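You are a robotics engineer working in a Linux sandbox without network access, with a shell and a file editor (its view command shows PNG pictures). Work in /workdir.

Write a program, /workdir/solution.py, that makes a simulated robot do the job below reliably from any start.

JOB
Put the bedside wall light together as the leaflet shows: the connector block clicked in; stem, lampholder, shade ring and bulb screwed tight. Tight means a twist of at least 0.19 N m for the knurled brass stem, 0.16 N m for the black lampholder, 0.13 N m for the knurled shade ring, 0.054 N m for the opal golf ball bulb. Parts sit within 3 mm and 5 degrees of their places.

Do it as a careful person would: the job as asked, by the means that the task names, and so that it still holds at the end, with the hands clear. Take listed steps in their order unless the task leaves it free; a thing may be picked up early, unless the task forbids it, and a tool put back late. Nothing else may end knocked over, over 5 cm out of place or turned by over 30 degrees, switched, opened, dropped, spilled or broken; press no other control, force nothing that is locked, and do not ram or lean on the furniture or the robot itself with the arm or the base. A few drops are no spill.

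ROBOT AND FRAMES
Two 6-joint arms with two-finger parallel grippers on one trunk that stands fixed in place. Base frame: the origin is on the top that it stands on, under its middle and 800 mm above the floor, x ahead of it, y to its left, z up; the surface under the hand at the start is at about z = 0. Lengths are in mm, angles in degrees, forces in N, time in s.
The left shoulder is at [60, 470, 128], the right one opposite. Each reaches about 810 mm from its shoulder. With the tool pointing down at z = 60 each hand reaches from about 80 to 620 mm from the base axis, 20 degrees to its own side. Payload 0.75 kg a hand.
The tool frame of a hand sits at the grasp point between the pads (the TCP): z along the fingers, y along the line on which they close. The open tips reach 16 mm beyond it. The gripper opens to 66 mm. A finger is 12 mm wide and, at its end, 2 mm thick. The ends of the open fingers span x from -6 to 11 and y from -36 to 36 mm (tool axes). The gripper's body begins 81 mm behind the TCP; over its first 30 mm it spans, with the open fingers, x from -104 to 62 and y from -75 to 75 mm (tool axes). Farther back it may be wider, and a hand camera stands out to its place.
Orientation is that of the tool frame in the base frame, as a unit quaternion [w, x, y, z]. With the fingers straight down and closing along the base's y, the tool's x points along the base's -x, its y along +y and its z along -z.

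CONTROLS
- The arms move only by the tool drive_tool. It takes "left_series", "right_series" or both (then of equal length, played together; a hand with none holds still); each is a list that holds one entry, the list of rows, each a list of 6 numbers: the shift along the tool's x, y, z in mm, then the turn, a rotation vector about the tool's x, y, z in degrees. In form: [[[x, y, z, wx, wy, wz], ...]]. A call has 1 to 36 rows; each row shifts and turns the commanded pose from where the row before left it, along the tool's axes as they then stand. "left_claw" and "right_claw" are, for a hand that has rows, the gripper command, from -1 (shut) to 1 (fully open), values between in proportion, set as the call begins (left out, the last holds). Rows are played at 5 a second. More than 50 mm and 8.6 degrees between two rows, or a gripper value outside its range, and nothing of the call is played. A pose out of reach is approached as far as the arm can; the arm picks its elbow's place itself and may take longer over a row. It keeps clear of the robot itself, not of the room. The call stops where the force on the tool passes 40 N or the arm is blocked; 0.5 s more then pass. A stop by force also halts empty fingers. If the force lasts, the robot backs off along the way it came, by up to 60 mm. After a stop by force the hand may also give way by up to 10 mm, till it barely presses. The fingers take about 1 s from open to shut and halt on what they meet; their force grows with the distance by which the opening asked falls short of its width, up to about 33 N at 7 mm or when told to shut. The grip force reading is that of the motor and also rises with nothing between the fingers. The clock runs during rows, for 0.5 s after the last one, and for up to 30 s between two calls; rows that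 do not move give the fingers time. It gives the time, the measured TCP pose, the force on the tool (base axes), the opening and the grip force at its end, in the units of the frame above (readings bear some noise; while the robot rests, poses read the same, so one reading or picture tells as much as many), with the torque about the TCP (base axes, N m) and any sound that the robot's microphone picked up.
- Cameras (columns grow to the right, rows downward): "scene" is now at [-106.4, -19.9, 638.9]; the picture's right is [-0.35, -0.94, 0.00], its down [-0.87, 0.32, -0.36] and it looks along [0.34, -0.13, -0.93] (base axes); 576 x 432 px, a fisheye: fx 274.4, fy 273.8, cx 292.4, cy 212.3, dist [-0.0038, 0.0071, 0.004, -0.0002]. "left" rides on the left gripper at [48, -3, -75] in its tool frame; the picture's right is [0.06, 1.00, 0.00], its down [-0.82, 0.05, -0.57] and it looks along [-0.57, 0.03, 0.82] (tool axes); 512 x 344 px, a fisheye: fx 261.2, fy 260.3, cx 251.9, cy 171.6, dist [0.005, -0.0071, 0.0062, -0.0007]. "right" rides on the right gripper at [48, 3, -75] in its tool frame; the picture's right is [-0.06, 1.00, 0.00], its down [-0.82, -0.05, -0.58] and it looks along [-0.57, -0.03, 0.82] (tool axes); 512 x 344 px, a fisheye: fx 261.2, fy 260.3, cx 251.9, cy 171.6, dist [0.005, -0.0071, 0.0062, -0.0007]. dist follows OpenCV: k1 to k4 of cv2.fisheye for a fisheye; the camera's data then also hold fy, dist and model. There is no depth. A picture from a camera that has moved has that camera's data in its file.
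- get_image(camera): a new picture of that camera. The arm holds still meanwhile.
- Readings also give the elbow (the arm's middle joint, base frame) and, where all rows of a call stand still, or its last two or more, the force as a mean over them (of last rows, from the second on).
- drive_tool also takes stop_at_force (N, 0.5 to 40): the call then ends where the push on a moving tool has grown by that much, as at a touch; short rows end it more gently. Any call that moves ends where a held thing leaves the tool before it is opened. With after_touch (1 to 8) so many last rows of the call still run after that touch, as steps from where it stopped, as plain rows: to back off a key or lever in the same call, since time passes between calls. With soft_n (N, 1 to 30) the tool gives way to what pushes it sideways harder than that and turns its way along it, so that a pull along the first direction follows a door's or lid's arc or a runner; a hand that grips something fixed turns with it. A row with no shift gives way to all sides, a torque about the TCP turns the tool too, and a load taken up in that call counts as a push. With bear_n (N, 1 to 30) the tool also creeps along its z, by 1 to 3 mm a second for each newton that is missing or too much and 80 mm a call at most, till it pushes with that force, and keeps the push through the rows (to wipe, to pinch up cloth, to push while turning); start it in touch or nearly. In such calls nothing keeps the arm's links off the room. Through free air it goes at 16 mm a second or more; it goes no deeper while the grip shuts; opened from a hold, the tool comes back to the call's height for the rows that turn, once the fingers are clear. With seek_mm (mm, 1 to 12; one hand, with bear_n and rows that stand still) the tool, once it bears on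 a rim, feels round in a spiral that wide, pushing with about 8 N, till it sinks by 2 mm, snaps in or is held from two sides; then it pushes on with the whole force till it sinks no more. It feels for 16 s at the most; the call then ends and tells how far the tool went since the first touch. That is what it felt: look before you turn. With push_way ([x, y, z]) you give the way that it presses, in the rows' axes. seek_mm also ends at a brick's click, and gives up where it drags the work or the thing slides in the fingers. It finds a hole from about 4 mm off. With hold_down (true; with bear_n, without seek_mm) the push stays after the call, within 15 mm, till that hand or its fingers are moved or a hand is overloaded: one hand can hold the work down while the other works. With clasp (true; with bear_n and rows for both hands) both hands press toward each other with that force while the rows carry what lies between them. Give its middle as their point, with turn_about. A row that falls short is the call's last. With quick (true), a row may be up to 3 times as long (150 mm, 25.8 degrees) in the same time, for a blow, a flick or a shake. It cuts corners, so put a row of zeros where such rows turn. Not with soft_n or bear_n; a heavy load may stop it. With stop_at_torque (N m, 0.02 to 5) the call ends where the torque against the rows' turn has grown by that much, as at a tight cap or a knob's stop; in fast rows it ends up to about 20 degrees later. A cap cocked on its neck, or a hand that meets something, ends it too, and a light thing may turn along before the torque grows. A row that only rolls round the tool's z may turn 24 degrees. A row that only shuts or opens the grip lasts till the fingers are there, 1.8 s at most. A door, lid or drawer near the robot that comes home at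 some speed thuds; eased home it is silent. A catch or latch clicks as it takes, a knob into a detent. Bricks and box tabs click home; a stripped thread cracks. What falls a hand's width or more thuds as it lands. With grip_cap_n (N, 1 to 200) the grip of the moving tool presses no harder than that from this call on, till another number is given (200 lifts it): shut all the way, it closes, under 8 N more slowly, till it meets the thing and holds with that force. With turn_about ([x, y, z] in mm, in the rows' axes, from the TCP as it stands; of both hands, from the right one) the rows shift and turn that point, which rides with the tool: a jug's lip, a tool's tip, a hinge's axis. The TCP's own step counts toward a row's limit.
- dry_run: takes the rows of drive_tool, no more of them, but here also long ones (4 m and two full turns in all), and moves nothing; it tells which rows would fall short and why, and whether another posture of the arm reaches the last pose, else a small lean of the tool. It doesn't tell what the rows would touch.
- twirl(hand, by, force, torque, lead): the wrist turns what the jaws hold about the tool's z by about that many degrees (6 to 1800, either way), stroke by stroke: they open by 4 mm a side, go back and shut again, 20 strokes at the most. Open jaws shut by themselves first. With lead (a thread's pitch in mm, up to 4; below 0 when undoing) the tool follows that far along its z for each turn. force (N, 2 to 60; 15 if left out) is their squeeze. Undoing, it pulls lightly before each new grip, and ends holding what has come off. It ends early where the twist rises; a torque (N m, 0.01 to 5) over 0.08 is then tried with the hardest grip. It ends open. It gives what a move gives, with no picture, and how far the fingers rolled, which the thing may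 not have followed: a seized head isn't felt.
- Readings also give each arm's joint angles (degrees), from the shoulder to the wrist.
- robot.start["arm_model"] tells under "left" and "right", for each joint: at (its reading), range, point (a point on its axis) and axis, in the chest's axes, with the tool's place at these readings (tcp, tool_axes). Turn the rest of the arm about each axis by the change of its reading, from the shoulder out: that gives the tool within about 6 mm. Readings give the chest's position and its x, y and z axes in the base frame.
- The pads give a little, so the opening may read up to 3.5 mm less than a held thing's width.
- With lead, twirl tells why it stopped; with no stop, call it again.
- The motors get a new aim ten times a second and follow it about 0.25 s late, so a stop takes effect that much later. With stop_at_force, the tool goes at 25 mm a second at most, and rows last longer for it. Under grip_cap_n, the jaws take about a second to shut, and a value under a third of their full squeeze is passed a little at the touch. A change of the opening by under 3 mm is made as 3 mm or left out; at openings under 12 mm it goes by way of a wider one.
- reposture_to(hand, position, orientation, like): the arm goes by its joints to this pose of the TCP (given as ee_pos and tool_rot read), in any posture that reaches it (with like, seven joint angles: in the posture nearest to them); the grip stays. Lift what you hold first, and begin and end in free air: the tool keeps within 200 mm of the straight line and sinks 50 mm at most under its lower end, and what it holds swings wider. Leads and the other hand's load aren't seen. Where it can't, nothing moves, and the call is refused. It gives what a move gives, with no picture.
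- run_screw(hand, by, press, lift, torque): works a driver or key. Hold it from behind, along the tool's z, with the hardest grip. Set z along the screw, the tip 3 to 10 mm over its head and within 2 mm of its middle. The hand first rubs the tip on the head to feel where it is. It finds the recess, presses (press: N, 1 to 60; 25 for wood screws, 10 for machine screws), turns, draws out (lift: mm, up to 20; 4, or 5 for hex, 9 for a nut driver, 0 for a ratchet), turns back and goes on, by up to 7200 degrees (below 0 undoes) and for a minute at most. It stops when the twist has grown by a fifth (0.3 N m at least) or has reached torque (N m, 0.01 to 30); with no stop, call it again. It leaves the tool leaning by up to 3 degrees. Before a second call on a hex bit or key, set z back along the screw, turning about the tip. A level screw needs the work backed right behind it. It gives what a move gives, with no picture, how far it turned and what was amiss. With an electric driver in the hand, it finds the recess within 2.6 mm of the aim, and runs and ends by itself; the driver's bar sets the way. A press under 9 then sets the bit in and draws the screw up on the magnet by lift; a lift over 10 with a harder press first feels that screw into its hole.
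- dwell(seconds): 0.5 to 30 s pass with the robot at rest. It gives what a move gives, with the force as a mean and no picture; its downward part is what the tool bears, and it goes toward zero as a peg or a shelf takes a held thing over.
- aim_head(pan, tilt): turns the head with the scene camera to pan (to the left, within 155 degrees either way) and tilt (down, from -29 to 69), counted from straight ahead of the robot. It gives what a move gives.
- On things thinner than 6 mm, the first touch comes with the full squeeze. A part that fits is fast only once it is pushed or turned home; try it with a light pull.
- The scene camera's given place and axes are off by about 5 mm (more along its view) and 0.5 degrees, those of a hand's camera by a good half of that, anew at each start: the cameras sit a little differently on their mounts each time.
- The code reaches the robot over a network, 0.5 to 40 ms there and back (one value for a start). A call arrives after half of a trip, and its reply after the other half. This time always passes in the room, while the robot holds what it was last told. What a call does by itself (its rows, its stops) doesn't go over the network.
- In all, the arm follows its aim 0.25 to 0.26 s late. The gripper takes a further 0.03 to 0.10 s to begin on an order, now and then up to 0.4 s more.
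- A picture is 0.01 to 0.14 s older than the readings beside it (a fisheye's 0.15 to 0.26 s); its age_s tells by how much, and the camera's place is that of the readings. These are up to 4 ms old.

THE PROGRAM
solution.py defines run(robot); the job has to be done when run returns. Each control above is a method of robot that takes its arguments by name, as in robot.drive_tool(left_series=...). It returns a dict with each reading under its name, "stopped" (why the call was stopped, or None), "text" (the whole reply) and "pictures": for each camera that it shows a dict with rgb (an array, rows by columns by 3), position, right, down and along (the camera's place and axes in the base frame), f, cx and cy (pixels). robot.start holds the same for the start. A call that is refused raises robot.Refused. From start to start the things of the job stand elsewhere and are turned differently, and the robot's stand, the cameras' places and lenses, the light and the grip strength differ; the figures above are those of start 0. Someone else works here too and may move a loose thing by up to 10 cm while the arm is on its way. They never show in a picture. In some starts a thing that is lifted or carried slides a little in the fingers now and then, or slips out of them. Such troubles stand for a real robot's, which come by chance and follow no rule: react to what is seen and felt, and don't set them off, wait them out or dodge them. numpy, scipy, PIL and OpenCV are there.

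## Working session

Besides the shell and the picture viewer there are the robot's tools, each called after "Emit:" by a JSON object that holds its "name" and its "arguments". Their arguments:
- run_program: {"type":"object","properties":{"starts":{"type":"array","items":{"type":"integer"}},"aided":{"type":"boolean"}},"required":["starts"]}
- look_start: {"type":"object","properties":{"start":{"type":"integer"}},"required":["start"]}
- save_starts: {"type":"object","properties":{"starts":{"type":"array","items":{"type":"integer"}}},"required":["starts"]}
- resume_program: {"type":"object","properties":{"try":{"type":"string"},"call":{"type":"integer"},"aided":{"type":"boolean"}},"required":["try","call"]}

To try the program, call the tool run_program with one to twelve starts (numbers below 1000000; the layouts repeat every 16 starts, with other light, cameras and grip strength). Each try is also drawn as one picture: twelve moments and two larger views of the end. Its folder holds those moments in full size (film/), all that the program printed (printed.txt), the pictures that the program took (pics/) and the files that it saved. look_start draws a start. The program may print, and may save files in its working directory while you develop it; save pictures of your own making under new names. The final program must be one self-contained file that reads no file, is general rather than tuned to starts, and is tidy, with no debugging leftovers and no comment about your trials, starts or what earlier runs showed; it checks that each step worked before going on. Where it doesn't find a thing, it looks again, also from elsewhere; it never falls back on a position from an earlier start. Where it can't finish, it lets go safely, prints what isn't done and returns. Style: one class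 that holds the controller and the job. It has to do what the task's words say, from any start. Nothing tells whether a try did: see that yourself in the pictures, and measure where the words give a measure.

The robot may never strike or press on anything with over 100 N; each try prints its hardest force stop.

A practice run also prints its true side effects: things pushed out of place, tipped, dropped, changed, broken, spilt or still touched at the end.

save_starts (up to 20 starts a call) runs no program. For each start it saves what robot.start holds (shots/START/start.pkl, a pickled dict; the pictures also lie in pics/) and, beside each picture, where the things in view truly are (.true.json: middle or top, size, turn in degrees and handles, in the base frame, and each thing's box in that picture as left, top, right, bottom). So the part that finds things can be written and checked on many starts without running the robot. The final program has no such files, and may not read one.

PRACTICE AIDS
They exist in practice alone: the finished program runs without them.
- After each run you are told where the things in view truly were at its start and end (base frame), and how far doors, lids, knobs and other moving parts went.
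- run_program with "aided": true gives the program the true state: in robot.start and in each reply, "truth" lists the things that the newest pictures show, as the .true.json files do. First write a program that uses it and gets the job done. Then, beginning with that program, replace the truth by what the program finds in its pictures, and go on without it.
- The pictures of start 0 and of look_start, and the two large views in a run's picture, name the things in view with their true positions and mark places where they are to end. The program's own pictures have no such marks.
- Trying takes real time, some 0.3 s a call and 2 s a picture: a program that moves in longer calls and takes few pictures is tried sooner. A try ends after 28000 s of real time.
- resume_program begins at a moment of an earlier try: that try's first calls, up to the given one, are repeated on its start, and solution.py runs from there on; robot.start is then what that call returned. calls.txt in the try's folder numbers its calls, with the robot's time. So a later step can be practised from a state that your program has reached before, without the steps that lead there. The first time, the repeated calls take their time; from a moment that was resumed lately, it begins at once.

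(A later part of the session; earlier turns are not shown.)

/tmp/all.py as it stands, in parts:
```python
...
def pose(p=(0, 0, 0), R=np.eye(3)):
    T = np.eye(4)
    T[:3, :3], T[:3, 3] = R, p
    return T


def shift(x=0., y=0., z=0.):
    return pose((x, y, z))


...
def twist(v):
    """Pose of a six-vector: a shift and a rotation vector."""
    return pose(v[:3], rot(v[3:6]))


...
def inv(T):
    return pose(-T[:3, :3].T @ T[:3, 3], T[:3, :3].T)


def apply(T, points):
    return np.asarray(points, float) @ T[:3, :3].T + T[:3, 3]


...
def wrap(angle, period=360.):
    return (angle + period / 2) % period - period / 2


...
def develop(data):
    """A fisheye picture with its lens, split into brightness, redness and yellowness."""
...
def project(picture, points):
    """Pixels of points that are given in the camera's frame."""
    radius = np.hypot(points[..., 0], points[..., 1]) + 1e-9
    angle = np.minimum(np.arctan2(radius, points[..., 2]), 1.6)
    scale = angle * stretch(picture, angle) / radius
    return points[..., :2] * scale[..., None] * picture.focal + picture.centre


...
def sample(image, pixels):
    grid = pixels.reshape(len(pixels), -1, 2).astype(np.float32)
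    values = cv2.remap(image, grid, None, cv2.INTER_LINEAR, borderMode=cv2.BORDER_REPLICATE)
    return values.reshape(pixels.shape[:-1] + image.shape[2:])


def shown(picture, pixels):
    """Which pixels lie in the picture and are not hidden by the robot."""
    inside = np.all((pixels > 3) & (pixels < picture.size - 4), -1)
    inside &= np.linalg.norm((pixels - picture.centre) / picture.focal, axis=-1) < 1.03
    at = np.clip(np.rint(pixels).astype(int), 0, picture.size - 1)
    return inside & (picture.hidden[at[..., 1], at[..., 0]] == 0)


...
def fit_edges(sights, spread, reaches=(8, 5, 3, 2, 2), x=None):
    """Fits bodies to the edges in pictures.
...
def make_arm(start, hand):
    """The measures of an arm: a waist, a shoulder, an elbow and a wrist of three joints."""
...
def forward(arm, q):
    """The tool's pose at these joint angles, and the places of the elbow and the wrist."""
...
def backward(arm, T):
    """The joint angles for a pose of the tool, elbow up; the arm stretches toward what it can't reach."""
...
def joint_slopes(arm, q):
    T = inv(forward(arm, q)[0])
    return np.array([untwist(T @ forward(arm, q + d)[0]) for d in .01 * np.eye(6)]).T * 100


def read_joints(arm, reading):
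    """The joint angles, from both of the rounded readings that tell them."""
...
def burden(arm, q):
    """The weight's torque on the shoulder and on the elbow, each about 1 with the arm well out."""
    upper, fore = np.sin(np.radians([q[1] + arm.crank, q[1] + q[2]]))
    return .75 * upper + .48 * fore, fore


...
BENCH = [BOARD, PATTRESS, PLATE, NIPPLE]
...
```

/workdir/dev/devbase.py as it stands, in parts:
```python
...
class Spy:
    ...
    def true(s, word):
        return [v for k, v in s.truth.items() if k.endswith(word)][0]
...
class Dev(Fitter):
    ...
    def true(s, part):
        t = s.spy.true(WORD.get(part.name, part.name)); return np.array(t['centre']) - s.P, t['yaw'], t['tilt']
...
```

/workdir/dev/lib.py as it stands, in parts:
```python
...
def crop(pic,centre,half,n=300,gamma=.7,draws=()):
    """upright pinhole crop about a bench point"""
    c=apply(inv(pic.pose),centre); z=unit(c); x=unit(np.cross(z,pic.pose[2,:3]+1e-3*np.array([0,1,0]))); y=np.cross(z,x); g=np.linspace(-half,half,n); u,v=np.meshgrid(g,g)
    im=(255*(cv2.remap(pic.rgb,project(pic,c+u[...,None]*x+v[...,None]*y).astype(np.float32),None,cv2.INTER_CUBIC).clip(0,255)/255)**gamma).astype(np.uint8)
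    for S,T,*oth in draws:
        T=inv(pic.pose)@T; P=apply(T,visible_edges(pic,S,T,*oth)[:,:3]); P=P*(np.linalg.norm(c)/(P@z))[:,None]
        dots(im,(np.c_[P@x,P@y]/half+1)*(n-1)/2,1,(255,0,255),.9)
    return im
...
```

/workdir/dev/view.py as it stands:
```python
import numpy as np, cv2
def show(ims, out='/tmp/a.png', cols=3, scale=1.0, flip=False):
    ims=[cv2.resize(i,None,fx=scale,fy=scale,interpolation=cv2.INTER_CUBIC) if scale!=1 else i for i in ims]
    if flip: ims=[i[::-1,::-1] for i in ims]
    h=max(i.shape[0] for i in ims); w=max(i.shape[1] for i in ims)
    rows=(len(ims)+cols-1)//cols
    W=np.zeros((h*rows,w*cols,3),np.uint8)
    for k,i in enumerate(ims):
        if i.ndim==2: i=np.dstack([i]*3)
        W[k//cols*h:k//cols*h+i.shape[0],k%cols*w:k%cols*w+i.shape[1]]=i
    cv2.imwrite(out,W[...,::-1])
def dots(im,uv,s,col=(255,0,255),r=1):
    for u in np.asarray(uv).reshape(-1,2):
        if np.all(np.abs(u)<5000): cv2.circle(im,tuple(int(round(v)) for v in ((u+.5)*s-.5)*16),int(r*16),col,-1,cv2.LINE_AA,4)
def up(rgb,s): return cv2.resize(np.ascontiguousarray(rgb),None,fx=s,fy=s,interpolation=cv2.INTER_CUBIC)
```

View /tmp/a.png

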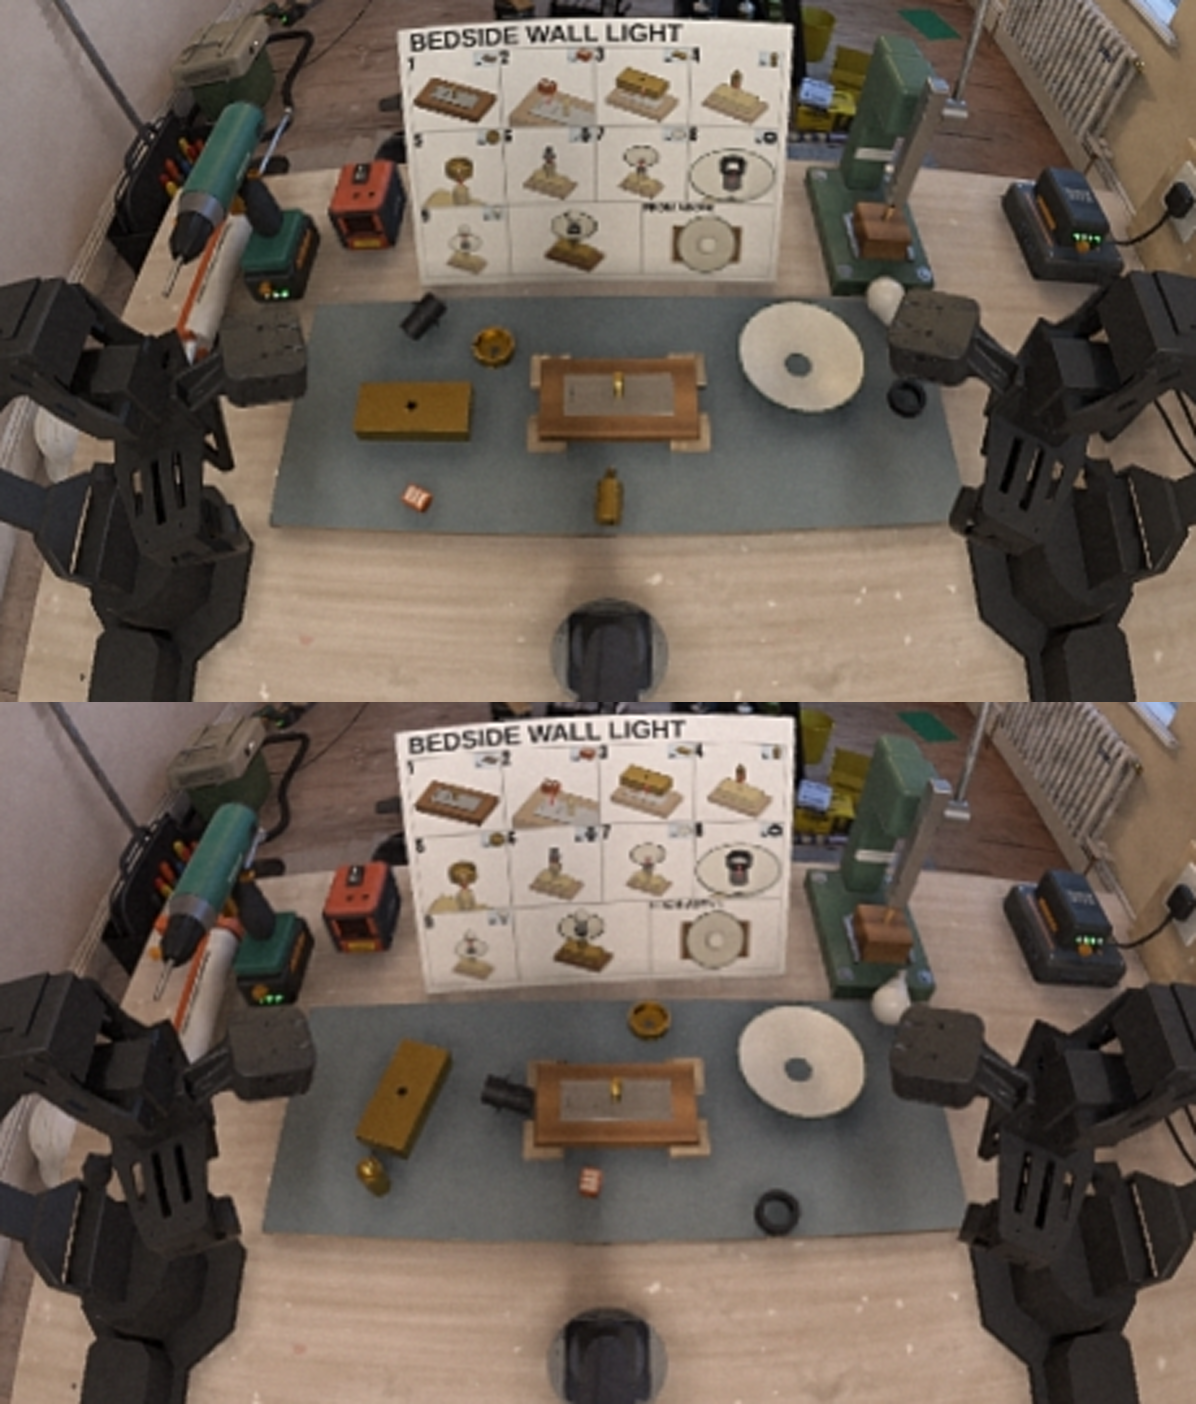

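```bash
cd /workdir && ls -la /tmp/cal.pkl; python3 - <<'E'
exec(open('dev/lib.py').read())
R=pickle.load(open('/tmp/cal.pkl','rb'))
ims=[]
for run,(A,out,truth,P) in R.items():
    print(run,[(i,p.tag) for i,p in enumerate(out)])
    for w,half in (('connector block',22),('bulb',55),('black lampholder',42)):
        c=np.array([v for k,v in truth.items() if k.endswith(w)][0]['centre'])-P
        L=[p for p in out if shown(p,project(p,apply(inv(p.pose),c))[None])[0]]
        L.sort(key=lambda p:np.linalg.norm(p.pose[:3,3]-c))
        ims+=[crop(p,c,half,240) for p in L[:5]]+[np.zeros((240,240,3),np.uint8)]*(5-len(L[:5]))
show(ims,cols=5)
E
```

```text
-rw-r--r-- 1 agent agent 634421750 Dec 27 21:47 /tmp/cal.pkl
007_start0 [(0, 'pattress'), (1, 'pattress'), (2, 'pattress'), (3, 'pattress'), (4, 'pattress'), (5, 'pattress'), (6, 'pattress'), (7, 'pattress'), (8, 'pattress'), (9, 'pattress'), (10, 'pattress'), (11, 'pattress'), (12, 'cover'), (13, 'cover'), (14, 'cover'), (15, 'cover'), (16, 'cover'), (17, 'cover'), (18, 'cup'), (19, 'cup'), (20, 'cup'), (21, 'cup'), (22, 'cup'), (23, 'cup'), (24, 'connector block'), (25, 'connector block'), (26, 'connector block'), (27, 'connector block'), (28, 'connector block'), (29, 'connector block'), (30, 'stem'), (31, 'stem'), (32, 'stem'), (33, 'stem'), (34, 'stem'), (35, 'stem'), (36, 'black lampholder'), (37, 'black lampholder'), (38, 'black lampholder'), (39, 'black lampholder'), (40, 'black lampholder'), (41, 'black lampholder'), (42, 'pattress'), (43, 'pattress'), (44, 'pattress'), (45, 'pattress'), (46, 'pattress'), (47, 'pattress'), (48, 'pattress'), (49, 'pattress'), (50, 'pattress'), (51, 'pattress'), (52, 'pattress'), (53, 'pattress'), (54, 'shade'), (55, 'shade'), (56, 'shade'), (57, 'shade'), (58, 'shade'), (59, 'shade'),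 (60, 'ring'), (61, 'ring'), (62, 'ring'), (63, 'ring'), (64, 'ring'), (65, 'ring'), (66, 'bulb'), (67, 'bulb'), (68, 'bulb'), (69, 'bulb'), (70, 'bulb'), (71, 'bulb')]
007_start4 [(0, 'pattress'), (1, 'pattress'), (2, 'pattress'), (3, 'pattress'), (4, 'pattress'), (5, 'pattress'), (6, 'pattress'), (7, 'pattress'), (8, 'pattress'), (9, 'pattress'), (10, 'pattress'), (11, 'pattress'), (12, 'cover'), (13, 'cover'), (14, 'cover'), (15, 'cover'), (16, 'cover'), (17, 'cover'), (18, 'cup'), (19, 'cup'), (20, 'cup'), (21, 'cup'), (22, 'cup'), (23, 'cup'), (24, 'connector block'), (25, 'connector block'), (26, 'connector block'), (27, 'connector block'), (28, 'connector block'), (29, 'connector block'), (30, 'stem'), (31, 'stem'), (32, 'stem'), (33, 'stem'), (34, 'stem'), (35, 'stem'), (36, 'black lampholder'), (37, 'black lampholder'), (38, 'black lampholder'), (39, 'black lampholder'), (40, 'black lampholder'), (41, 'black lampholder'), (42, 'pattress'), (43, 'pattress'), (44, 'pattress'), (45, 'pattress'), (46, 'pattress'), (47, 'pattress'), (48, 'pattress'), (49, 'pattress'), (50, 'pattress'), (51, 'pattress'), (52, 'pattress'), (53, 'pattress'), (54, 'shade'), (55, 'shade'), (56, 'shade'), (57, 'shade'), (58, 'shade'), (59, 'shade'), (60, 'ring'), (61, 'ring'), (62, 'ring'), (63, 'ring'), (64, 'ring'), (65, 'ring'), (66, 'bulb'), (67, 'bulb'), (68, 'bulb'), (69, 'bulb'), (70, 'bulb'), (71, 'bulb')]
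```

View /tmp/a.png

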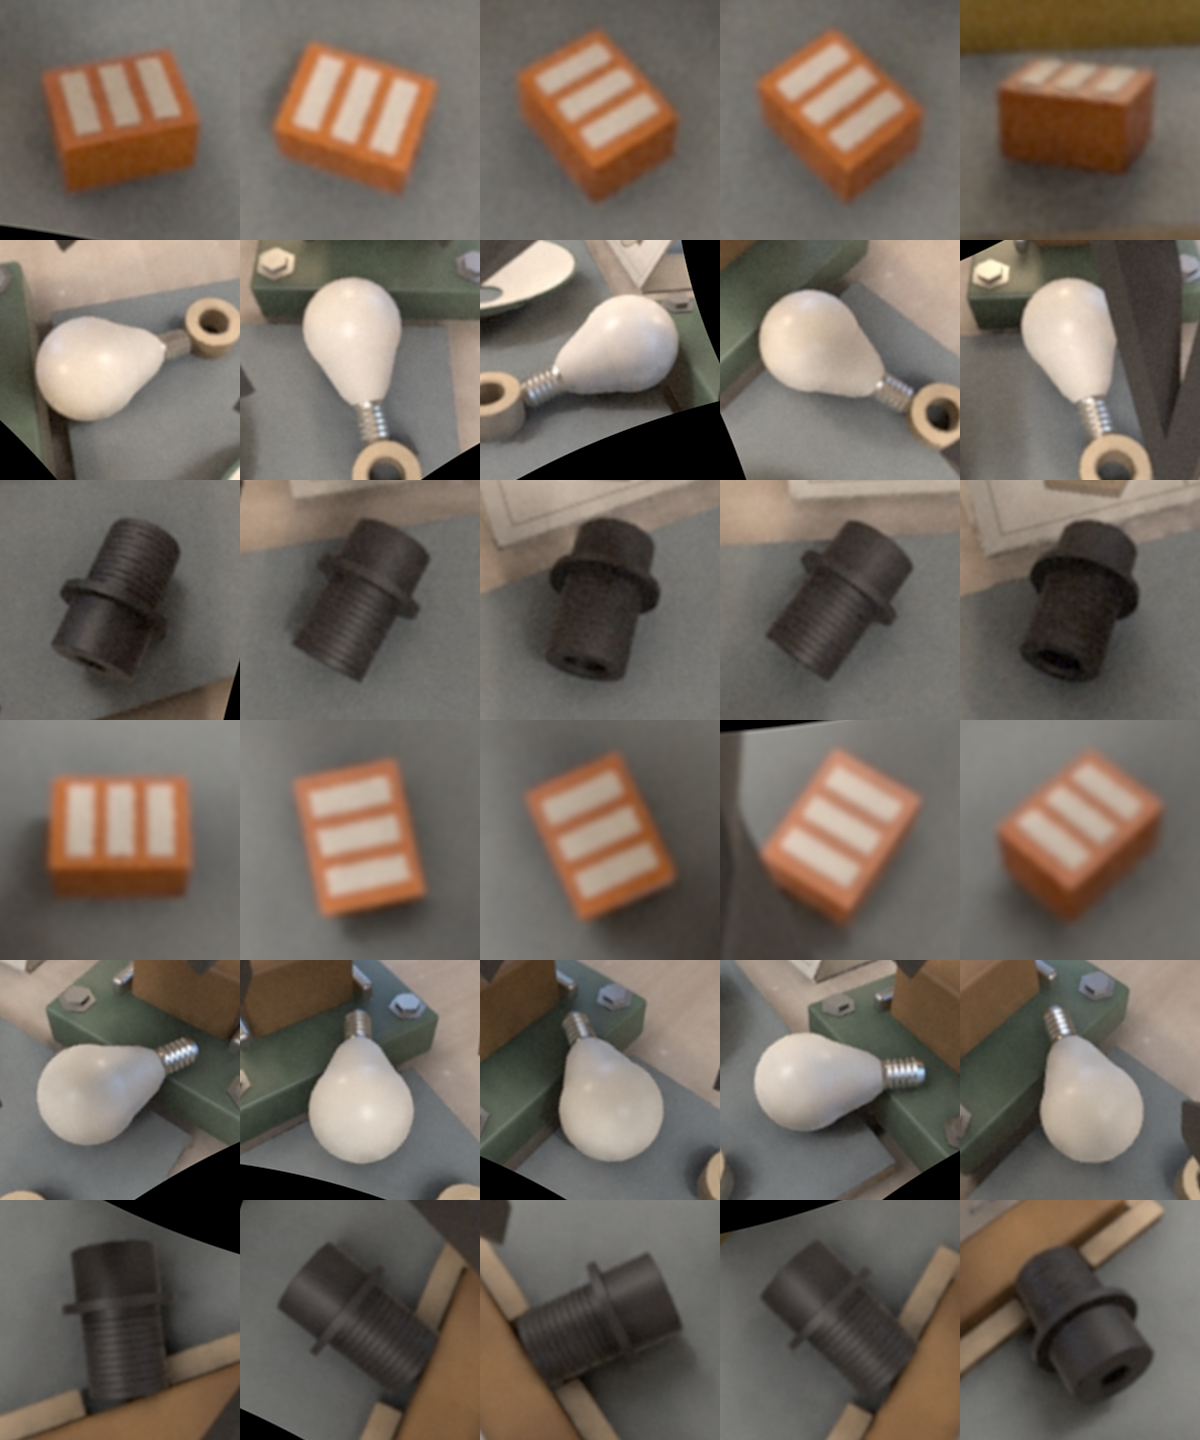

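```bash
cd /workdir && cat > dev/col.py <<'E'
exec(open('/workdir/dev/lib.py').read())
def load_start(s):
    st=pickle.load(open(f'/workdir/shots/{s}/start.pkl','rb')); T={}
    for f in glob.glob(f'/workdir/shots/{s}/pics/*.true.json'):
        t=json.load(open(f)); t=t['things'] if isinstance(t,dict) else t
        for x in t: T[x['name']]=x
    P=np.array([v for k,v in T.items() if k.endswith('pattress')][0]['centre'])*(1,1,0)
    return st,T,P
def topview(pic,img,h,lo=(-200,-560),hi=(200,400),mm=2.):
    x,y=np.meshgrid(np.arange(lo[0],hi[0],mm),np.arange(lo[1],hi[1],mm),indexing='ij')
    return sample(img,project(pic,apply(inv(pic.pose),np.dstack([x,y,0*x+h]))))
if __name__=='__main__':
    ims=[]
    for s in range(15):
        st,T,P=load_start(s); p=develop(st['pictures']['scene']); p.pose=shift(*-P)@p.given
        v=topview(p,p.tones,12,(-130,-350),(130,350)); b=v[...,0]; m=np.median(v.reshape(-1,3),0)
        t=topview(p,p.tones,20)-m
        print(s,m,st['head pan, tilt'],st['left_ee_pos'],st['right_ee_pos'])
        if s%3==0: ims+=[topview(p,p.rgb,20).astype(np.uint8)[::-1,::-1]]+[np.clip(128+t[::-1,::-1,i]*k,0,255).astype(np.uint8) for i,k in enumerate((100,200,120))]
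    show(ims,cols=4,scale=.8)
E
python3 dev/col.py
```

```text
0 [ 4.63 -0.01  0.04] [-20.4, 68.8] [289.6, 15.8, 226.5] [365.6, -277.5, 229.1]
1 [ 4.65 -0.01  0.05] [-25.5, 68.8] [336.4, 111.1, 227.3] [395.6, -470.5, 223.5]
2 [4.53 0.   0.07] [13.2, 68.8] [331.9, 125.2, 226.7] [317.7, -156.6, 255.5]
3 [4.67 0.03 0.07] [6.7, 65.3] [329.1, 129.8, 227.2] [330.5, -126.0, 251.6]
4 [4.64 0.01 0.03] [-23.7, 47.9] [315.0, 162.8, 250.1] [270.1, -105.0, 282.6]
5 [4.64 0.01 0.07] [-17.2, 49.3] [353.7, 314.2, 290.3] [290.2, -1.7, 225.4]
6 [ 4.69 -0.03  0.04] [9.4, 68.8] [345.0, 81.6, 226.1] [348.0, -232.0, 228.8]
7 [ 4.58 -0.    0.05] [-29.1, 55.1] [328.1, 133.8, 227.5] [273.2, -96.5, 277.9]
8 [4.85 0.02 0.06] [-19.6, 68.8] [356.3, 219.4, 227.5] [340.1, -97.6, 227.0]
9 [ 4.66 -0.01  0.07] [-28.3, 51.9] [315.9, 160.8, 248.6] [331.1, -125.5, 227.1]
10 [4.61 0.05 0.08] [16.6, 55.7] [362.7, 210.1, 228.1] [335.3, -114.4, 226.9]
11 [ 4.59 -0.01  0.06] [-16.8, 42.4] [361.6, 211.3, 228.1] [279.4, -78.4, 227.1]
12 [4.57 0.01 0.06] [12.3, 48.2] [322.0, 147.2, 227.9] [335.5, -112.9, 227.1]
13 [4.63 0.02 0.05] [-20.1, 45.7] [358.2, 303.2, 272.3] [290.6, 1.3, 228.2]
14 [ 4.6  -0.01  0.05] [-15.0, 62.7] [338.8, 102.9, 226.1] [395.8, -469.8, 224.5]
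```

View /tmp/a.png

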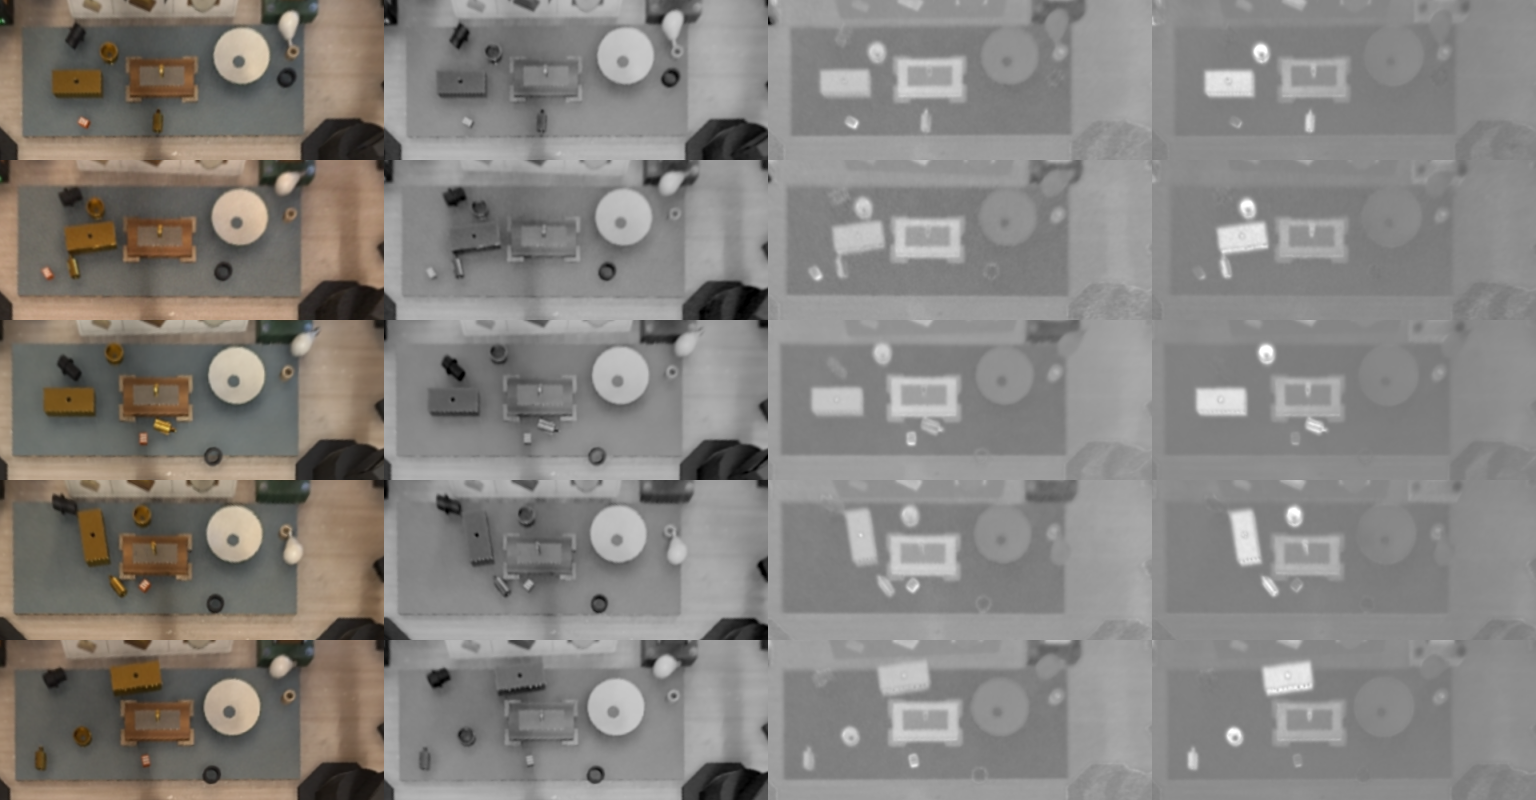

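```bash
cd /workdir && cat > /tmp/t.py <<'E'
exec(open('/workdir/dev/col.py').read().split("if __name__")[0])
ims=[]; stats={}
for s in range(15):
    st,T,P=load_start(s); p=develop(st['pictures']['scene']); p.pose=shift(*-P)@p.given
    f=fit_edges([(p,BENCH[:3],lambda x:inv(p.pose)@twist(x),())],(8,8,4,.5,.5,1),(6,4,3,2,2)); p.pose=inv(twist(f.x))@p.pose
    v=topview(p,p.tones,12,(-130,-350),(130,350)); m=np.median(v.reshape(-1,3),0)
    print(s,f.x,'%.2f'%f.share)
    def at(name,c): stats.setdefault(name,[]).append(sample(p.tones,project(p,apply(inv(p.pose),np.array(c,float)[None])))[0]-m)
    for w,o in (('connector block',0),('cover',(12,12,13)),('stem',0),('cup',(-14,0,0)),('black lampholder',0),('dish shade',(40,0,0)),('ring',(-19,0,0)),('bulb',0)):
        at(w,np.array([v for k,v in T.items() if k.endswith(w)][0]['centre'])-P+o)
    at('oak',(-32,0,32)); at('table',(-190,100,0)); at('plate',(0,-30,32)); at('corner',(-51,80,22))
    if s in(5,13,6):
        t=topview(p,p.tones,20,(-200,-640),(240,-60))-m
        ims+=[topview(p,p.rgb,20,(-200,-640),(240,-60)).astype(np.uint8)[::-1,::-1]]+[np.clip(128+t[::-1,::-1,i]*k,0,255).astype(np.uint8) for i,k in enumerate((150,400,300))]
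show(ims,cols=4,scale=1.2)
for k,v in stats.items(): print(k,np.median(v,0),np.min(v,0),np.max(v,0))
E
python3 /tmp/t.py
```

```text
0 [ 5.8  -6.32 -5.8  -0.68  0.03  0.04] 0.91
1 [ 1.99  1.49 -6.11 -0.17  0.49  0.04] 0.84
2 [11.1  -2.5  -4.14 -0.09  0.06  0.14] 0.85
3 [ 3.12 -0.23 -2.52  0.05  0.48 -0.23] 0.88
4 [-0.43 -2.04  1.87 -0.62 -0.08 -0.  ] 0.87
5 [-4.66  5.1  -1.27 -0.26 -0.12  0.18] 0.79
6 [2.08 9.46 4.38 0.34 0.09 0.06] 0.85
7 [ 9.   -3.8  -7.44 -0.01  0.49 -0.06] 0.86
8 [ 3.94  8.8  -0.06  0.13  0.35  0.98] 0.79
9 [10.45 10.5  -2.12  0.6  -0.18  0.11] 0.79
10 [ 1.09 -0.33 -0.86 -0.14  0.11 -0.26] 0.86
11 [ 7.1   3.89  5.43  0.03  0.14 -0.03] 0.83
12 [-7.46  5.68  1.52 -0.26  0.25  0.18] 0.87
13 [ 6.54 -2.96 -3.41  0.22  0.01 -0.3 ] 0.81
14 [ 8.77  6.74 -5.77  0.38  0.04  0.03] 0.82
connector block [0.42 0.25 0.15] [0.31 0.2  0.12] [0.63 0.32 0.2 ]
cover [-0.36  0.34  0.83] [-0.48  0.32  0.79] [-0.24  0.36  0.89]
stem [-0.18  0.27  0.7 ] [-0.46  0.13  0.37] [0.54 0.35 0.92]
cup [-0.31  0.26  0.57] [-0.64  0.23  0.5 ] [-0.14  0.31  0.74]
black lampholder [-0.87  0.07 -0.  ] [-1.16  0.04 -0.04] [-0.63  0.1   0.06]
dish shade [0.65 0.09 0.07] [0.58 0.05 0.06] [0.71 0.09 0.08]
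ring [-0.79  0.06  0.02] [-1.13  0.01 -0.07] [-0.4   0.13  0.06]
bulb [0.65 0.08 0.05] [-0.66  0.02 -0.08] [0.73 0.11 0.07]
oak [-0.19  0.37  0.39] [-0.39  0.35  0.36] [-0.1   0.38  0.41]
table [0.42 0.15 0.12] [0.29 0.15 0.09] [0.55 0.17 0.14]
plate [0.06 0.15 0.12] [-0.01  0.14  0.09] [0.12 0.16 0.15]
corner [0.12 0.21 0.22] [-0.02  0.18  0.19] [0.27 0.23 0.24]
```

View /tmp/a.png

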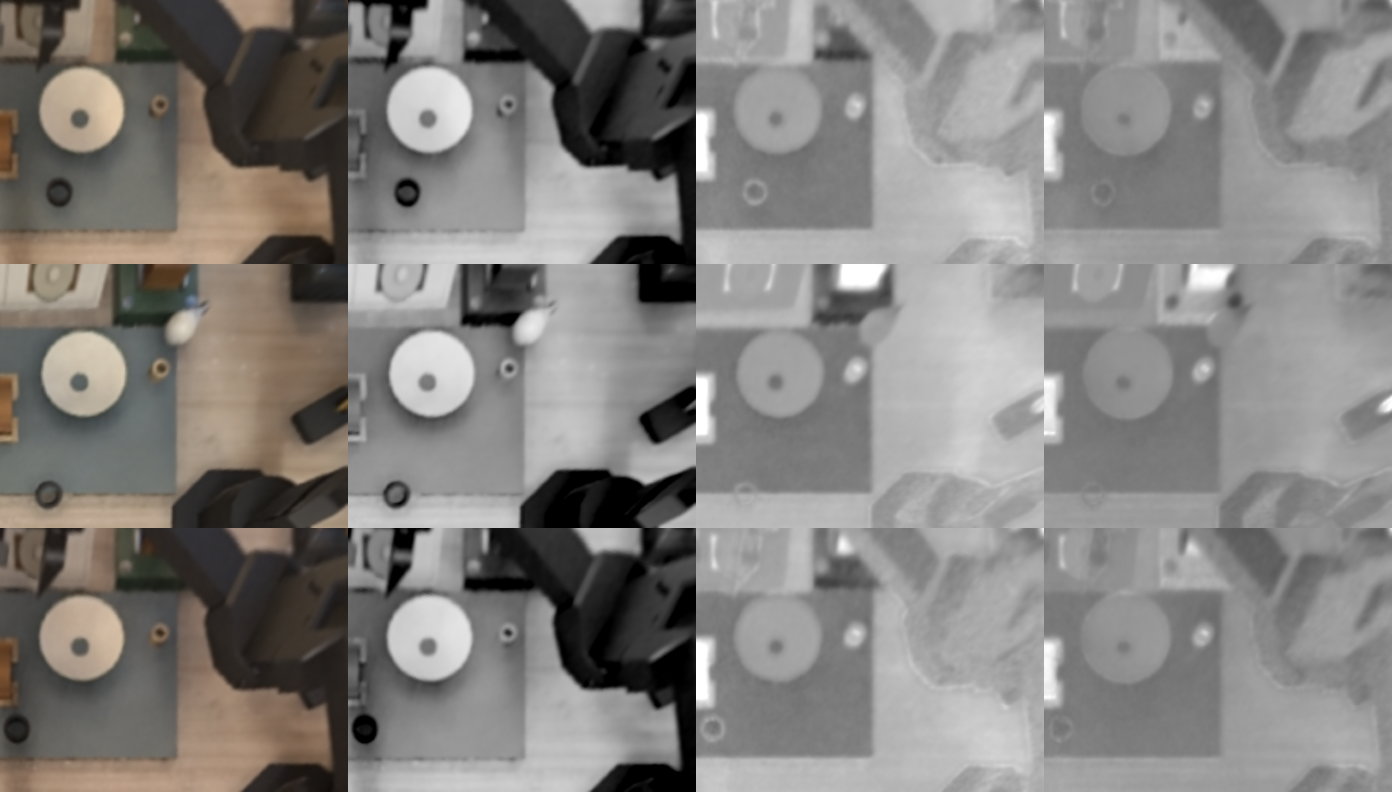

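```bash
cd /workdir && cat runs/009_start0/log.txt | cut -c1-200 | sed -n 1,200p | grep -v tight | head -90
```

```text
35 left 6 [-0.11 -0.24 -0.29  1.58 -0.7  -5.79  2.46 -0.69 -2.46 -0.13 -0.11 -0.06 -0.85  2.47  0.28 -0.24  0.25  0.41  0.17  0.16]
63 right 6 [ 0.03 -0.11 -0.01 -0.72  0.7   2.46  3.34 -1.61 -0.78  0.02  0.05  0.02  0.91  1.86 -0.11  0.1   0.    0.15  0.12  0.23]
66 located connector block [ 0.22 -0.05 -0.48 -1.15 -0.38  0.67] 0.97
68 plan connector block ('left', 0, np.float64(2.2)) 0.2s
81 picked [-0.24  0.44  0.76  0.03  0.02 -0.18] 0.92 l [-110.27  195.09   62.25] part [-109.42  196.26   42.02] tilt 1.1 o 16.7 g 33 F [ 1.8 -1.  -5.8] Mz 0.03 
81 held [ 0.26  0.02  0.04  0.19 -0.07 -0.36] 0.96 24 truth [-110.  196.   49.] -117.0 0 mine [-109.33  196.22   48.42]
84 travel True
84 held [-0.04 -0.01  0.6   0.04 -0.36 -0.07] 0.94 24 truth [-1. 34. 83.] -90.0 1 mine [-1.   34.18 82.  ]
93 hover l [ 0.6  31.16 62.53] part [ 0.66 33.06 41.68] tilt 0.3 o 16.7 g 33 F [-1.6  4.3 -0.7] Mz 0.06 
93   truth  connector block [ 0. 33. 49.] -90.0 1
95 down l [ 0.25 32.03 53.01] part [ 0.31 33.98 32.17] tilt 0.2 o 16.7 g 33 F [ 1.6 -3.8 10.9] Mz -0.02 
95   truth  connector block [ 0. 34. 40.] -90.0 1
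97 bear l [ 0.62 32.02 51.77] part [ 0.83 33.65 30.9 ] tilt 1.1 o 16.7 g 33 F [-1.6  5.4 24.4] Mz 0.0 heard: snap
102   truth  connector block [ 1. 34. 39.] -91.0 0
106 located brass cover [-0.52  1.08  0.71  0.09 -0.19  0.01] 0.96
107 plan brass cover ('left', 0, np.float64(4.2)) 0.1s
118 picked [-0.06 -0.35 -0.29 -0.24  0.13 -0.02] 0.97 l [-15.85 208.6   66.48] part [-15.93 210.69  40.76] tilt 0.3 o 55.2 g 33 F [-0.1 -0.5 -6.6] Mz -0.02 stops so far: 1, the hardest at 40 N
118 held [ 1.18  0.36 -0.05 -0.72 -0.25 -0.14] 0.75 69 truth [-16. 210.  53.] -90.0 0 mine [-15.72 212.    53.74]
122 travel True
122 held [-0.1  -0.11  0.16  0.74  0.23  0.1 ] 0.82 69 truth [ 0. -2. 85.] -90.0 1 mine [ 0.12  0.02 85.86]
126 hover l [-0.3  -3.66 76.37] part [-0.15 -0.34 50.55] tilt 0.1 o 55.2 g 33 F [-0.6  0.5 -5.5] Mz -0.01 stops so far: 1, the hardest at 40 N
126   truth  brass cover [ 0. -2. 63.] -90.0 0
129 down l [ 0.82 -3.49 55.98] part [ 0.83 -0.21 30.16] tilt 0.3 o 55.2 g 33 F [ 2.  -5.8 11. ] Mz 0.12 stops so far: 1, the hardest at 40 N
129   truth  brass cover [ 0. -2. 43.] -90.0 0
134   truth  brass cover [ 0. -2. 43.] -90.0 0
137 located stem [ 0.03  0.24 -0.35  0.03  1.01 -3.38] 0.77
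138 plan stem ('left', 60, np.float64(12.3)) 1.1s
154 picked [-0.33 -0.09 -0.77  0.03  0.53  0.3 ] 0.85 l [-103.78   10.51   58.94] part [-134.43   12.07   50.79] tilt 91.6 o 24.2 g 33 F [-0.8 -1.5 -5.7] Mz 0.05 stops so far: 1, the hardest at 40 N
154 held [ 0.44 -0.02  0.99  0.1   1.52 -0.18] 0.75 60 truth [-106.   10.   51.] -79.0 90 mine [-107.81   10.61   49.18]
165 travel True
165 held [ 0.19  0.08  0.47 -0.14  1.19  0.27] 0.63 60 truth [-97.  62.  65.] 45.0 3 mine [-99.69  60.61  64.59]
174 down l [-91.75  66.38  45.32] part [-98.76  59.03  14.06] tilt 0.6 o 24.2 g 33 F [ 1.  -0.1  1.5] Mz -0.14 stops so far: 1, the hardest at 40 N
179   truth  stem [-98.  59.  40.] 45.0 0
185 located stem [-0.05  0.85 -0.26 -0.69  1.17  0.  ] 0.58
186 plan stem ('left', 0, np.float64(1.0)) 0.4s
204 picked [ 0.06 -0.24 -0.11  0.41 -0.42 -0.03] 0.64 l [-97.8   57.3   72.42] part [-98.25  59.77  38.3 ] tilt 0.9 o 8.4 g 33 F [-0.5 -0.6  0.1] Mz -0.01 stops so far: 1, the hardest at 40 N stopped 
204 held [-1.44  0.28 -0.73 -0.58 -2.25 -0.01] 0.54 19 truth [-99.  60.  40.] 49.0 1 mine [-97.2   58.31  66.49]
207 travel True
207 held [-0.67 -0.61 -0.44  1.28 -1.38  0.07] 0.68 17 truth [-4.  2. 96.] 49.0 1 mine [ -2.34  -1.14 122.83]
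215 held [-1.14  0.69 -0.47 -1.2  -2.02 -0.09] 0.40 13
226 hover l [  2.1   -3.95 119.38] part [ 0.82 -1.06 86.96] tilt 4.4 o 8.4 g 33 F [ 0.4 -2.   3.7] Mz -0.01 stops so far: 3, the hardest at 49 N stopped in row 4 (left hand): the force on the tool pas
226   truth  stem [ 2. -4. 89.] -169.0 0
229 down l [  2.06  -3.82 119.35] part [ 0.94 -1.43 86.88] tilt 3.5 o 8.4 g 33 F [-5.1 11.  14.6] Mz -0.07 stops so far: 3, the hardest at 49 N
229   truth  stem [ 2. -4. 89.] -169.0 0
243 stroke  330 l [  1.75  -3.61 118.71] part [-0.99 -2.67 86.26] tilt 3.5 o 8.7 g 18 F [ 1.  -2.6  5.3] Mz 0.03 stops so far: 3, the hardest at 49 N
245    truth [ 2. -4. 88.] -132.0 0 [262.0, -14.0, 40.0] 0
274 stroke  329 l [ 1.45 -3.29 90.08] part [-1.98 -0.77 57.79] tilt 6.3 o 24.2 g 13 F [ 2.2 -5.5  8.9] Mz 0.06 stops so far: 3, the hardest at 49 N
276    truth [ 1. -3. 87.] -99.0 0 [261.0, -13.0, 40.0] 0
300 stroke  330 l [ 1.86 -3.11 92.67] part [-1.5  -0.94 60.34] tilt 5.7 o 23.9 g 13 F [-2.6  5.7  0.2] Mz 0.03 stops so far: 3, the hardest at 49 N
302    truth [ 2. -3. 85.] -68.0 0 [262.0, -13.0, 40.0] 0
325 stroke  330 l [ 1.88 -3.65 87.84] part [-1.36 -1.05 55.53] tilt 6.2 o 24.2 g 12 F [-2.9  6.1  0.2] Mz 0.05 stops so far: 3, the hardest at 49 N
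327    truth [ 2. -4. 84.] -39.0 0 [262.0, -14.0, 40.0] 0
346 stroke  144 l [ 0.57 -2.71 90.23] part [ 3.83 -4.65 57.88] tilt 5.5 o 24.2 g 16 F [-2.5  5.1 -0.3] Mz -0.17 stops so far: 3, the hardest at 49 N stopped in row 21 (left hand): the torque grew by t
362   truth  stem [ 1. -4. 83.] -177.0 0
365 located cup [-0.93  1.71 -0.39 -0.33 -1.1   0.  ] 0.82
366 plan cup ('left', 0, np.float64(3.2)) 2.0s
381 picked [-0.79 -0.13 -0.    0.08  0.03  0.01] 0.04 l [ 65.1  131.39  59.45] part [ 63.32 131.5   39.12] tilt 0.7 o 0.0 g 26 F [ 0.1 -0.4 -5.4] Mz -0.01 stops so far: 3, the hardest at 49 N
381 held [-0.03  0.   -0.01  0.    0.03  0.  ] 0.00 63 truth [99. 60. 20.] -24.0 0 mine [ 63.23 131.48  47.13]
385 travel True
385 held [-0.04 -0.37  0.64  0.63 -2.14  0.01] 0.14 65 truth [99. 60. 20.] -24.0 0 mine [ -2.93  -2.41 134.2 ]
393 hover l [  2.03  -1.17 136.07] part [ -0.16   0.03 115.16] tilt 0.1 o 0.0 g 26 F [-1.1  1.8 -3.6] Mz 0.04 stops so far: 3, the hardest at 49 N
393   truth  cup [99. 60. 20.] -24.0 0
396 down l [  3.35  -1.24 128.46] part [  1.4   -0.48 107.51] tilt 1.4 o 0.0 g 26 F [-0.5 -2.7 12. ] Mz 0.0 stops so far: 3, the hardest at 49 N
396   truth  cup [99. 60. 20.] -24.0 0
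402   truth  cup [99. 60. 20.] -24.0 0
406 located lampholder [-1.74  1.02  0.08  0.87  1.07 -2.21] 0.71
408 plan lampholder ('left', 60, np.float64(14.7)) 0.8s
426 picked [ 0.64 -1.17  0.64 -0.56 -0.71  0.23] 0.76 l [ 88.18 223.43  63.33] part [121.28 199.36  64.02] tilt 101.5 o 26.4 g 33 F [ 1.1 -1.6 -4.6] Mz -0.13 stops so far: 3, the hardest at 49 N
426 held [ 1.02 -0.33  1.43 -0.    9.57 -0.03] 0.45 106 truth [103. 214.  58.] 99.0 102 mine [103.65 213.84  58.74]
438 travel True
438 held [-0.05 -0.11  0.88 -0.03  1.06  0.07] 0.42 99 truth [-100.   62.   61.] 86.0 9 mine [-101.47   60.02   62.09]
444 down l [-94.19  70.25  55.33] part [-100.17   59.48   15.15] tilt 0.3 o 26.4 g 33 F [0.1 0.9 5.2] Mz 0.07 stops so far: 3, the hardest at 49 N
450   truth  lampholder [-102.   53.   37.] 86.0 0
456 located lampholder [-1.29 -0.41  1.29 -0.16 -0.28 -0.01] 0.57
457 plan lampholder ('left', 0, np.float64(3.8)) 0.4s
475 picked [0.05 2.48 0.34 0.29 0.18 0.01] 0.69 l [-103.23   53.47   84.59] part [-103.03   55.93   42.25] tilt 0.3 o 26.4 g 33 F [ 0.2 -0.9 -4.8] Mz -0.01 stops so far: 3, the hardest at 49 N
475 held [-0.59 -0.23  1.1   0.26  0.27  0.  ] 0.96 43 truth [-103.   54.   66.] 86.0 0 mine [-103.18   55.3    66.18]
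479 travel True
479 held [ 0.13 -0.03 -0.13 -0.12 -0.    0.  ] 0.81 43 truth [  0.  -1. 153.] 90.0 1 mine [ -0.34   1.25 153.34]
486 held [-0.18  0.14  0.21 -0.42  0.16  0.  ] 0.84 43
490 hover l [  0.78   1.36 160.58] part [  0.04  -0.27 117.04] tilt 0.7 o 26.0 g 33 F [ 0.2 -1.5  2.9] Mz -0.01 stops so far: 3, the hardest at 49 N
490   truth  lampholder [  2.   0. 141.] -102.0 1
493 down l [  0.17   2.14 155.06] part [ -0.65   0.06 111.55] tilt 1.1 o 26.0 g 34 F [  4.9 -10.4   6. ] Mz -0.03 stops so far: 3, the hardest at 49 N
493   truth  lampholder [  1.   0. 136.] -102.0 1
506 stroke  330 l [  0.48   2.56 154.91] part [  0.71  -0.29 111.42] tilt 2.0 o 26.4 g 17 F [ 3.7 -8.7  1.2] Mz 0.03 stops so far: 3, the hardest at 49 N
507    truth [  1.   8. 128.] -88.0 28 [261.0, -14.0, 40.0] 0
535 stroke  330 l [  0.34   8.44 147.93] part [  0.61   6.65 104.4 ] tilt 0.6 o 0.0 g 26 F [-0.1  0.4 -2.6] Mz 0.02 stops so far: 3, the hardest at 49 N
537    truth [115. 165.  31.] 99.0 102 [262.0, -13.0, 40.0] 0
564 stroke  329 l [113.69 167.28  49.35] part [114.46 165.9    5.8 ] tilt 0.5 o 2.2 g 18 F [-1.2 -0.2  5.2] Mz 0.06 stops so far: 3, the hardest at 49 N
566    truth [104. 184.  31.] 149.0 102 [262.0, -13.0, 40.0] 0
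```

```bash
cd /workdir && cat > dev/stiff.py <<'E'
exec(open('/workdir/dev/lib.py').read())
st=pickle.load(open('/workdir/shots/0/start.pkl','rb'))
import matplotlib; matplotlib.use('Agg')
E
python3 -c "import matplotlib" ; cat > dev/stiff.py <<'E'
exec(open('/workdir/dev/lib.py').read())
st=pickle.load(open('/workdir/shots/0/start.pkl','rb'))
rows=[]
for run in ('008_start0','009_start0'):
    D=pickle.load(open(f'/workdir/runs/{run}/log.pkl','rb'))
    for h in ('left','right'):
        a=make_arm(st,h); C=forward(a,a.command)[0]; ok=True
        for name,k,r in D['calls']:
            if h+'_joint angles' not in r: continue
            q=read_joints(a,r)
            if name!='drive_tool' or h+'_series' not in k: continue
            for x in k[h+'_series'][0]: C=C@twist(np.array(x))
            if 'bear_n' in k: ok=False
            if r['stopped']: C=forward(a,q)[0]; ok=True; continue
            if not ok: continue
            qc=backward(a,C); T=forward(a,q)[0]; J=joint_slopes(a,q)
            W=np.r_[T[:3,:3].T@r[h+'_wrist_force'],T[:3,:3].T@r[h+'_moment']]
            tau=(J[:3].T@W[:3])*180/np.pi/1000+J[3:].T@W[3:]
            rows.append(np.r_[wrap(q-qc),tau,burden(a,q),np.array(r[h+'_wrist_force'])])
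R=np.array(rows); print(len(R))
for j in range(6):
    A=np.c_[R[:,j],np.ones(len(R)),R[:,12:14]]; w=np.ones(len(R))
    for it in range(20):
        c=np.linalg.lstsq(A*w[:,None],R[:,6+j]*w,rcond=None)[0]; e=R[:,6+j]-A@c; w=1/np.sqrt(1+(e/(2*np.median(abs(e))))**2)
    print(j,c,'res',np.median(abs(e)).round(3),'range',np.percentile(R[:,j],[1,10,90,99]),np.percentile(R[:,6+j],[1,10,90,99]))
E
python3 dev/stiff.py
```

```text
379
0 [ 0.25 -0.21  0.26 -0.06] res 0.196 range [-0.26 -0.08  0.66  1.15] [-1.4  -0.38  0.38  1.31]
1 [ 0.43 -0.13  0.4  -0.  ] res 0.617 range [-2.55 -1.56  1.31  2.05] [-9.44 -1.31  1.48  2.2 ]
2 [ 1.16 -1.78  1.14  0.46] res 1.079 range [-1.1  -0.48  1.07  1.53] [-4.48 -2.35  2.33  3.32]
3 [ 0.    0.1   0.04 -0.13] res 0.091 range [-1.28 -0.66  0.89  1.76] [-0.62 -0.21  0.19  0.4 ]
4 [-0.05 -0.99  0.83  0.39] res 0.706 range [-0.87 -0.58  0.65  1.19] [-2.5  -1.5   1.59  2.58]
5 [ 0.01  0.02  0.01 -0.04] res 0.02 range [-0.79 -0.05  1.39  3.56] [-0.13 -0.03  0.04  0.26]Traceback (most recent call last):
  File "<string>", line 1, in <module>
    import matplotlib
ModuleNotFoundError: No module named 'matplotlib'
```

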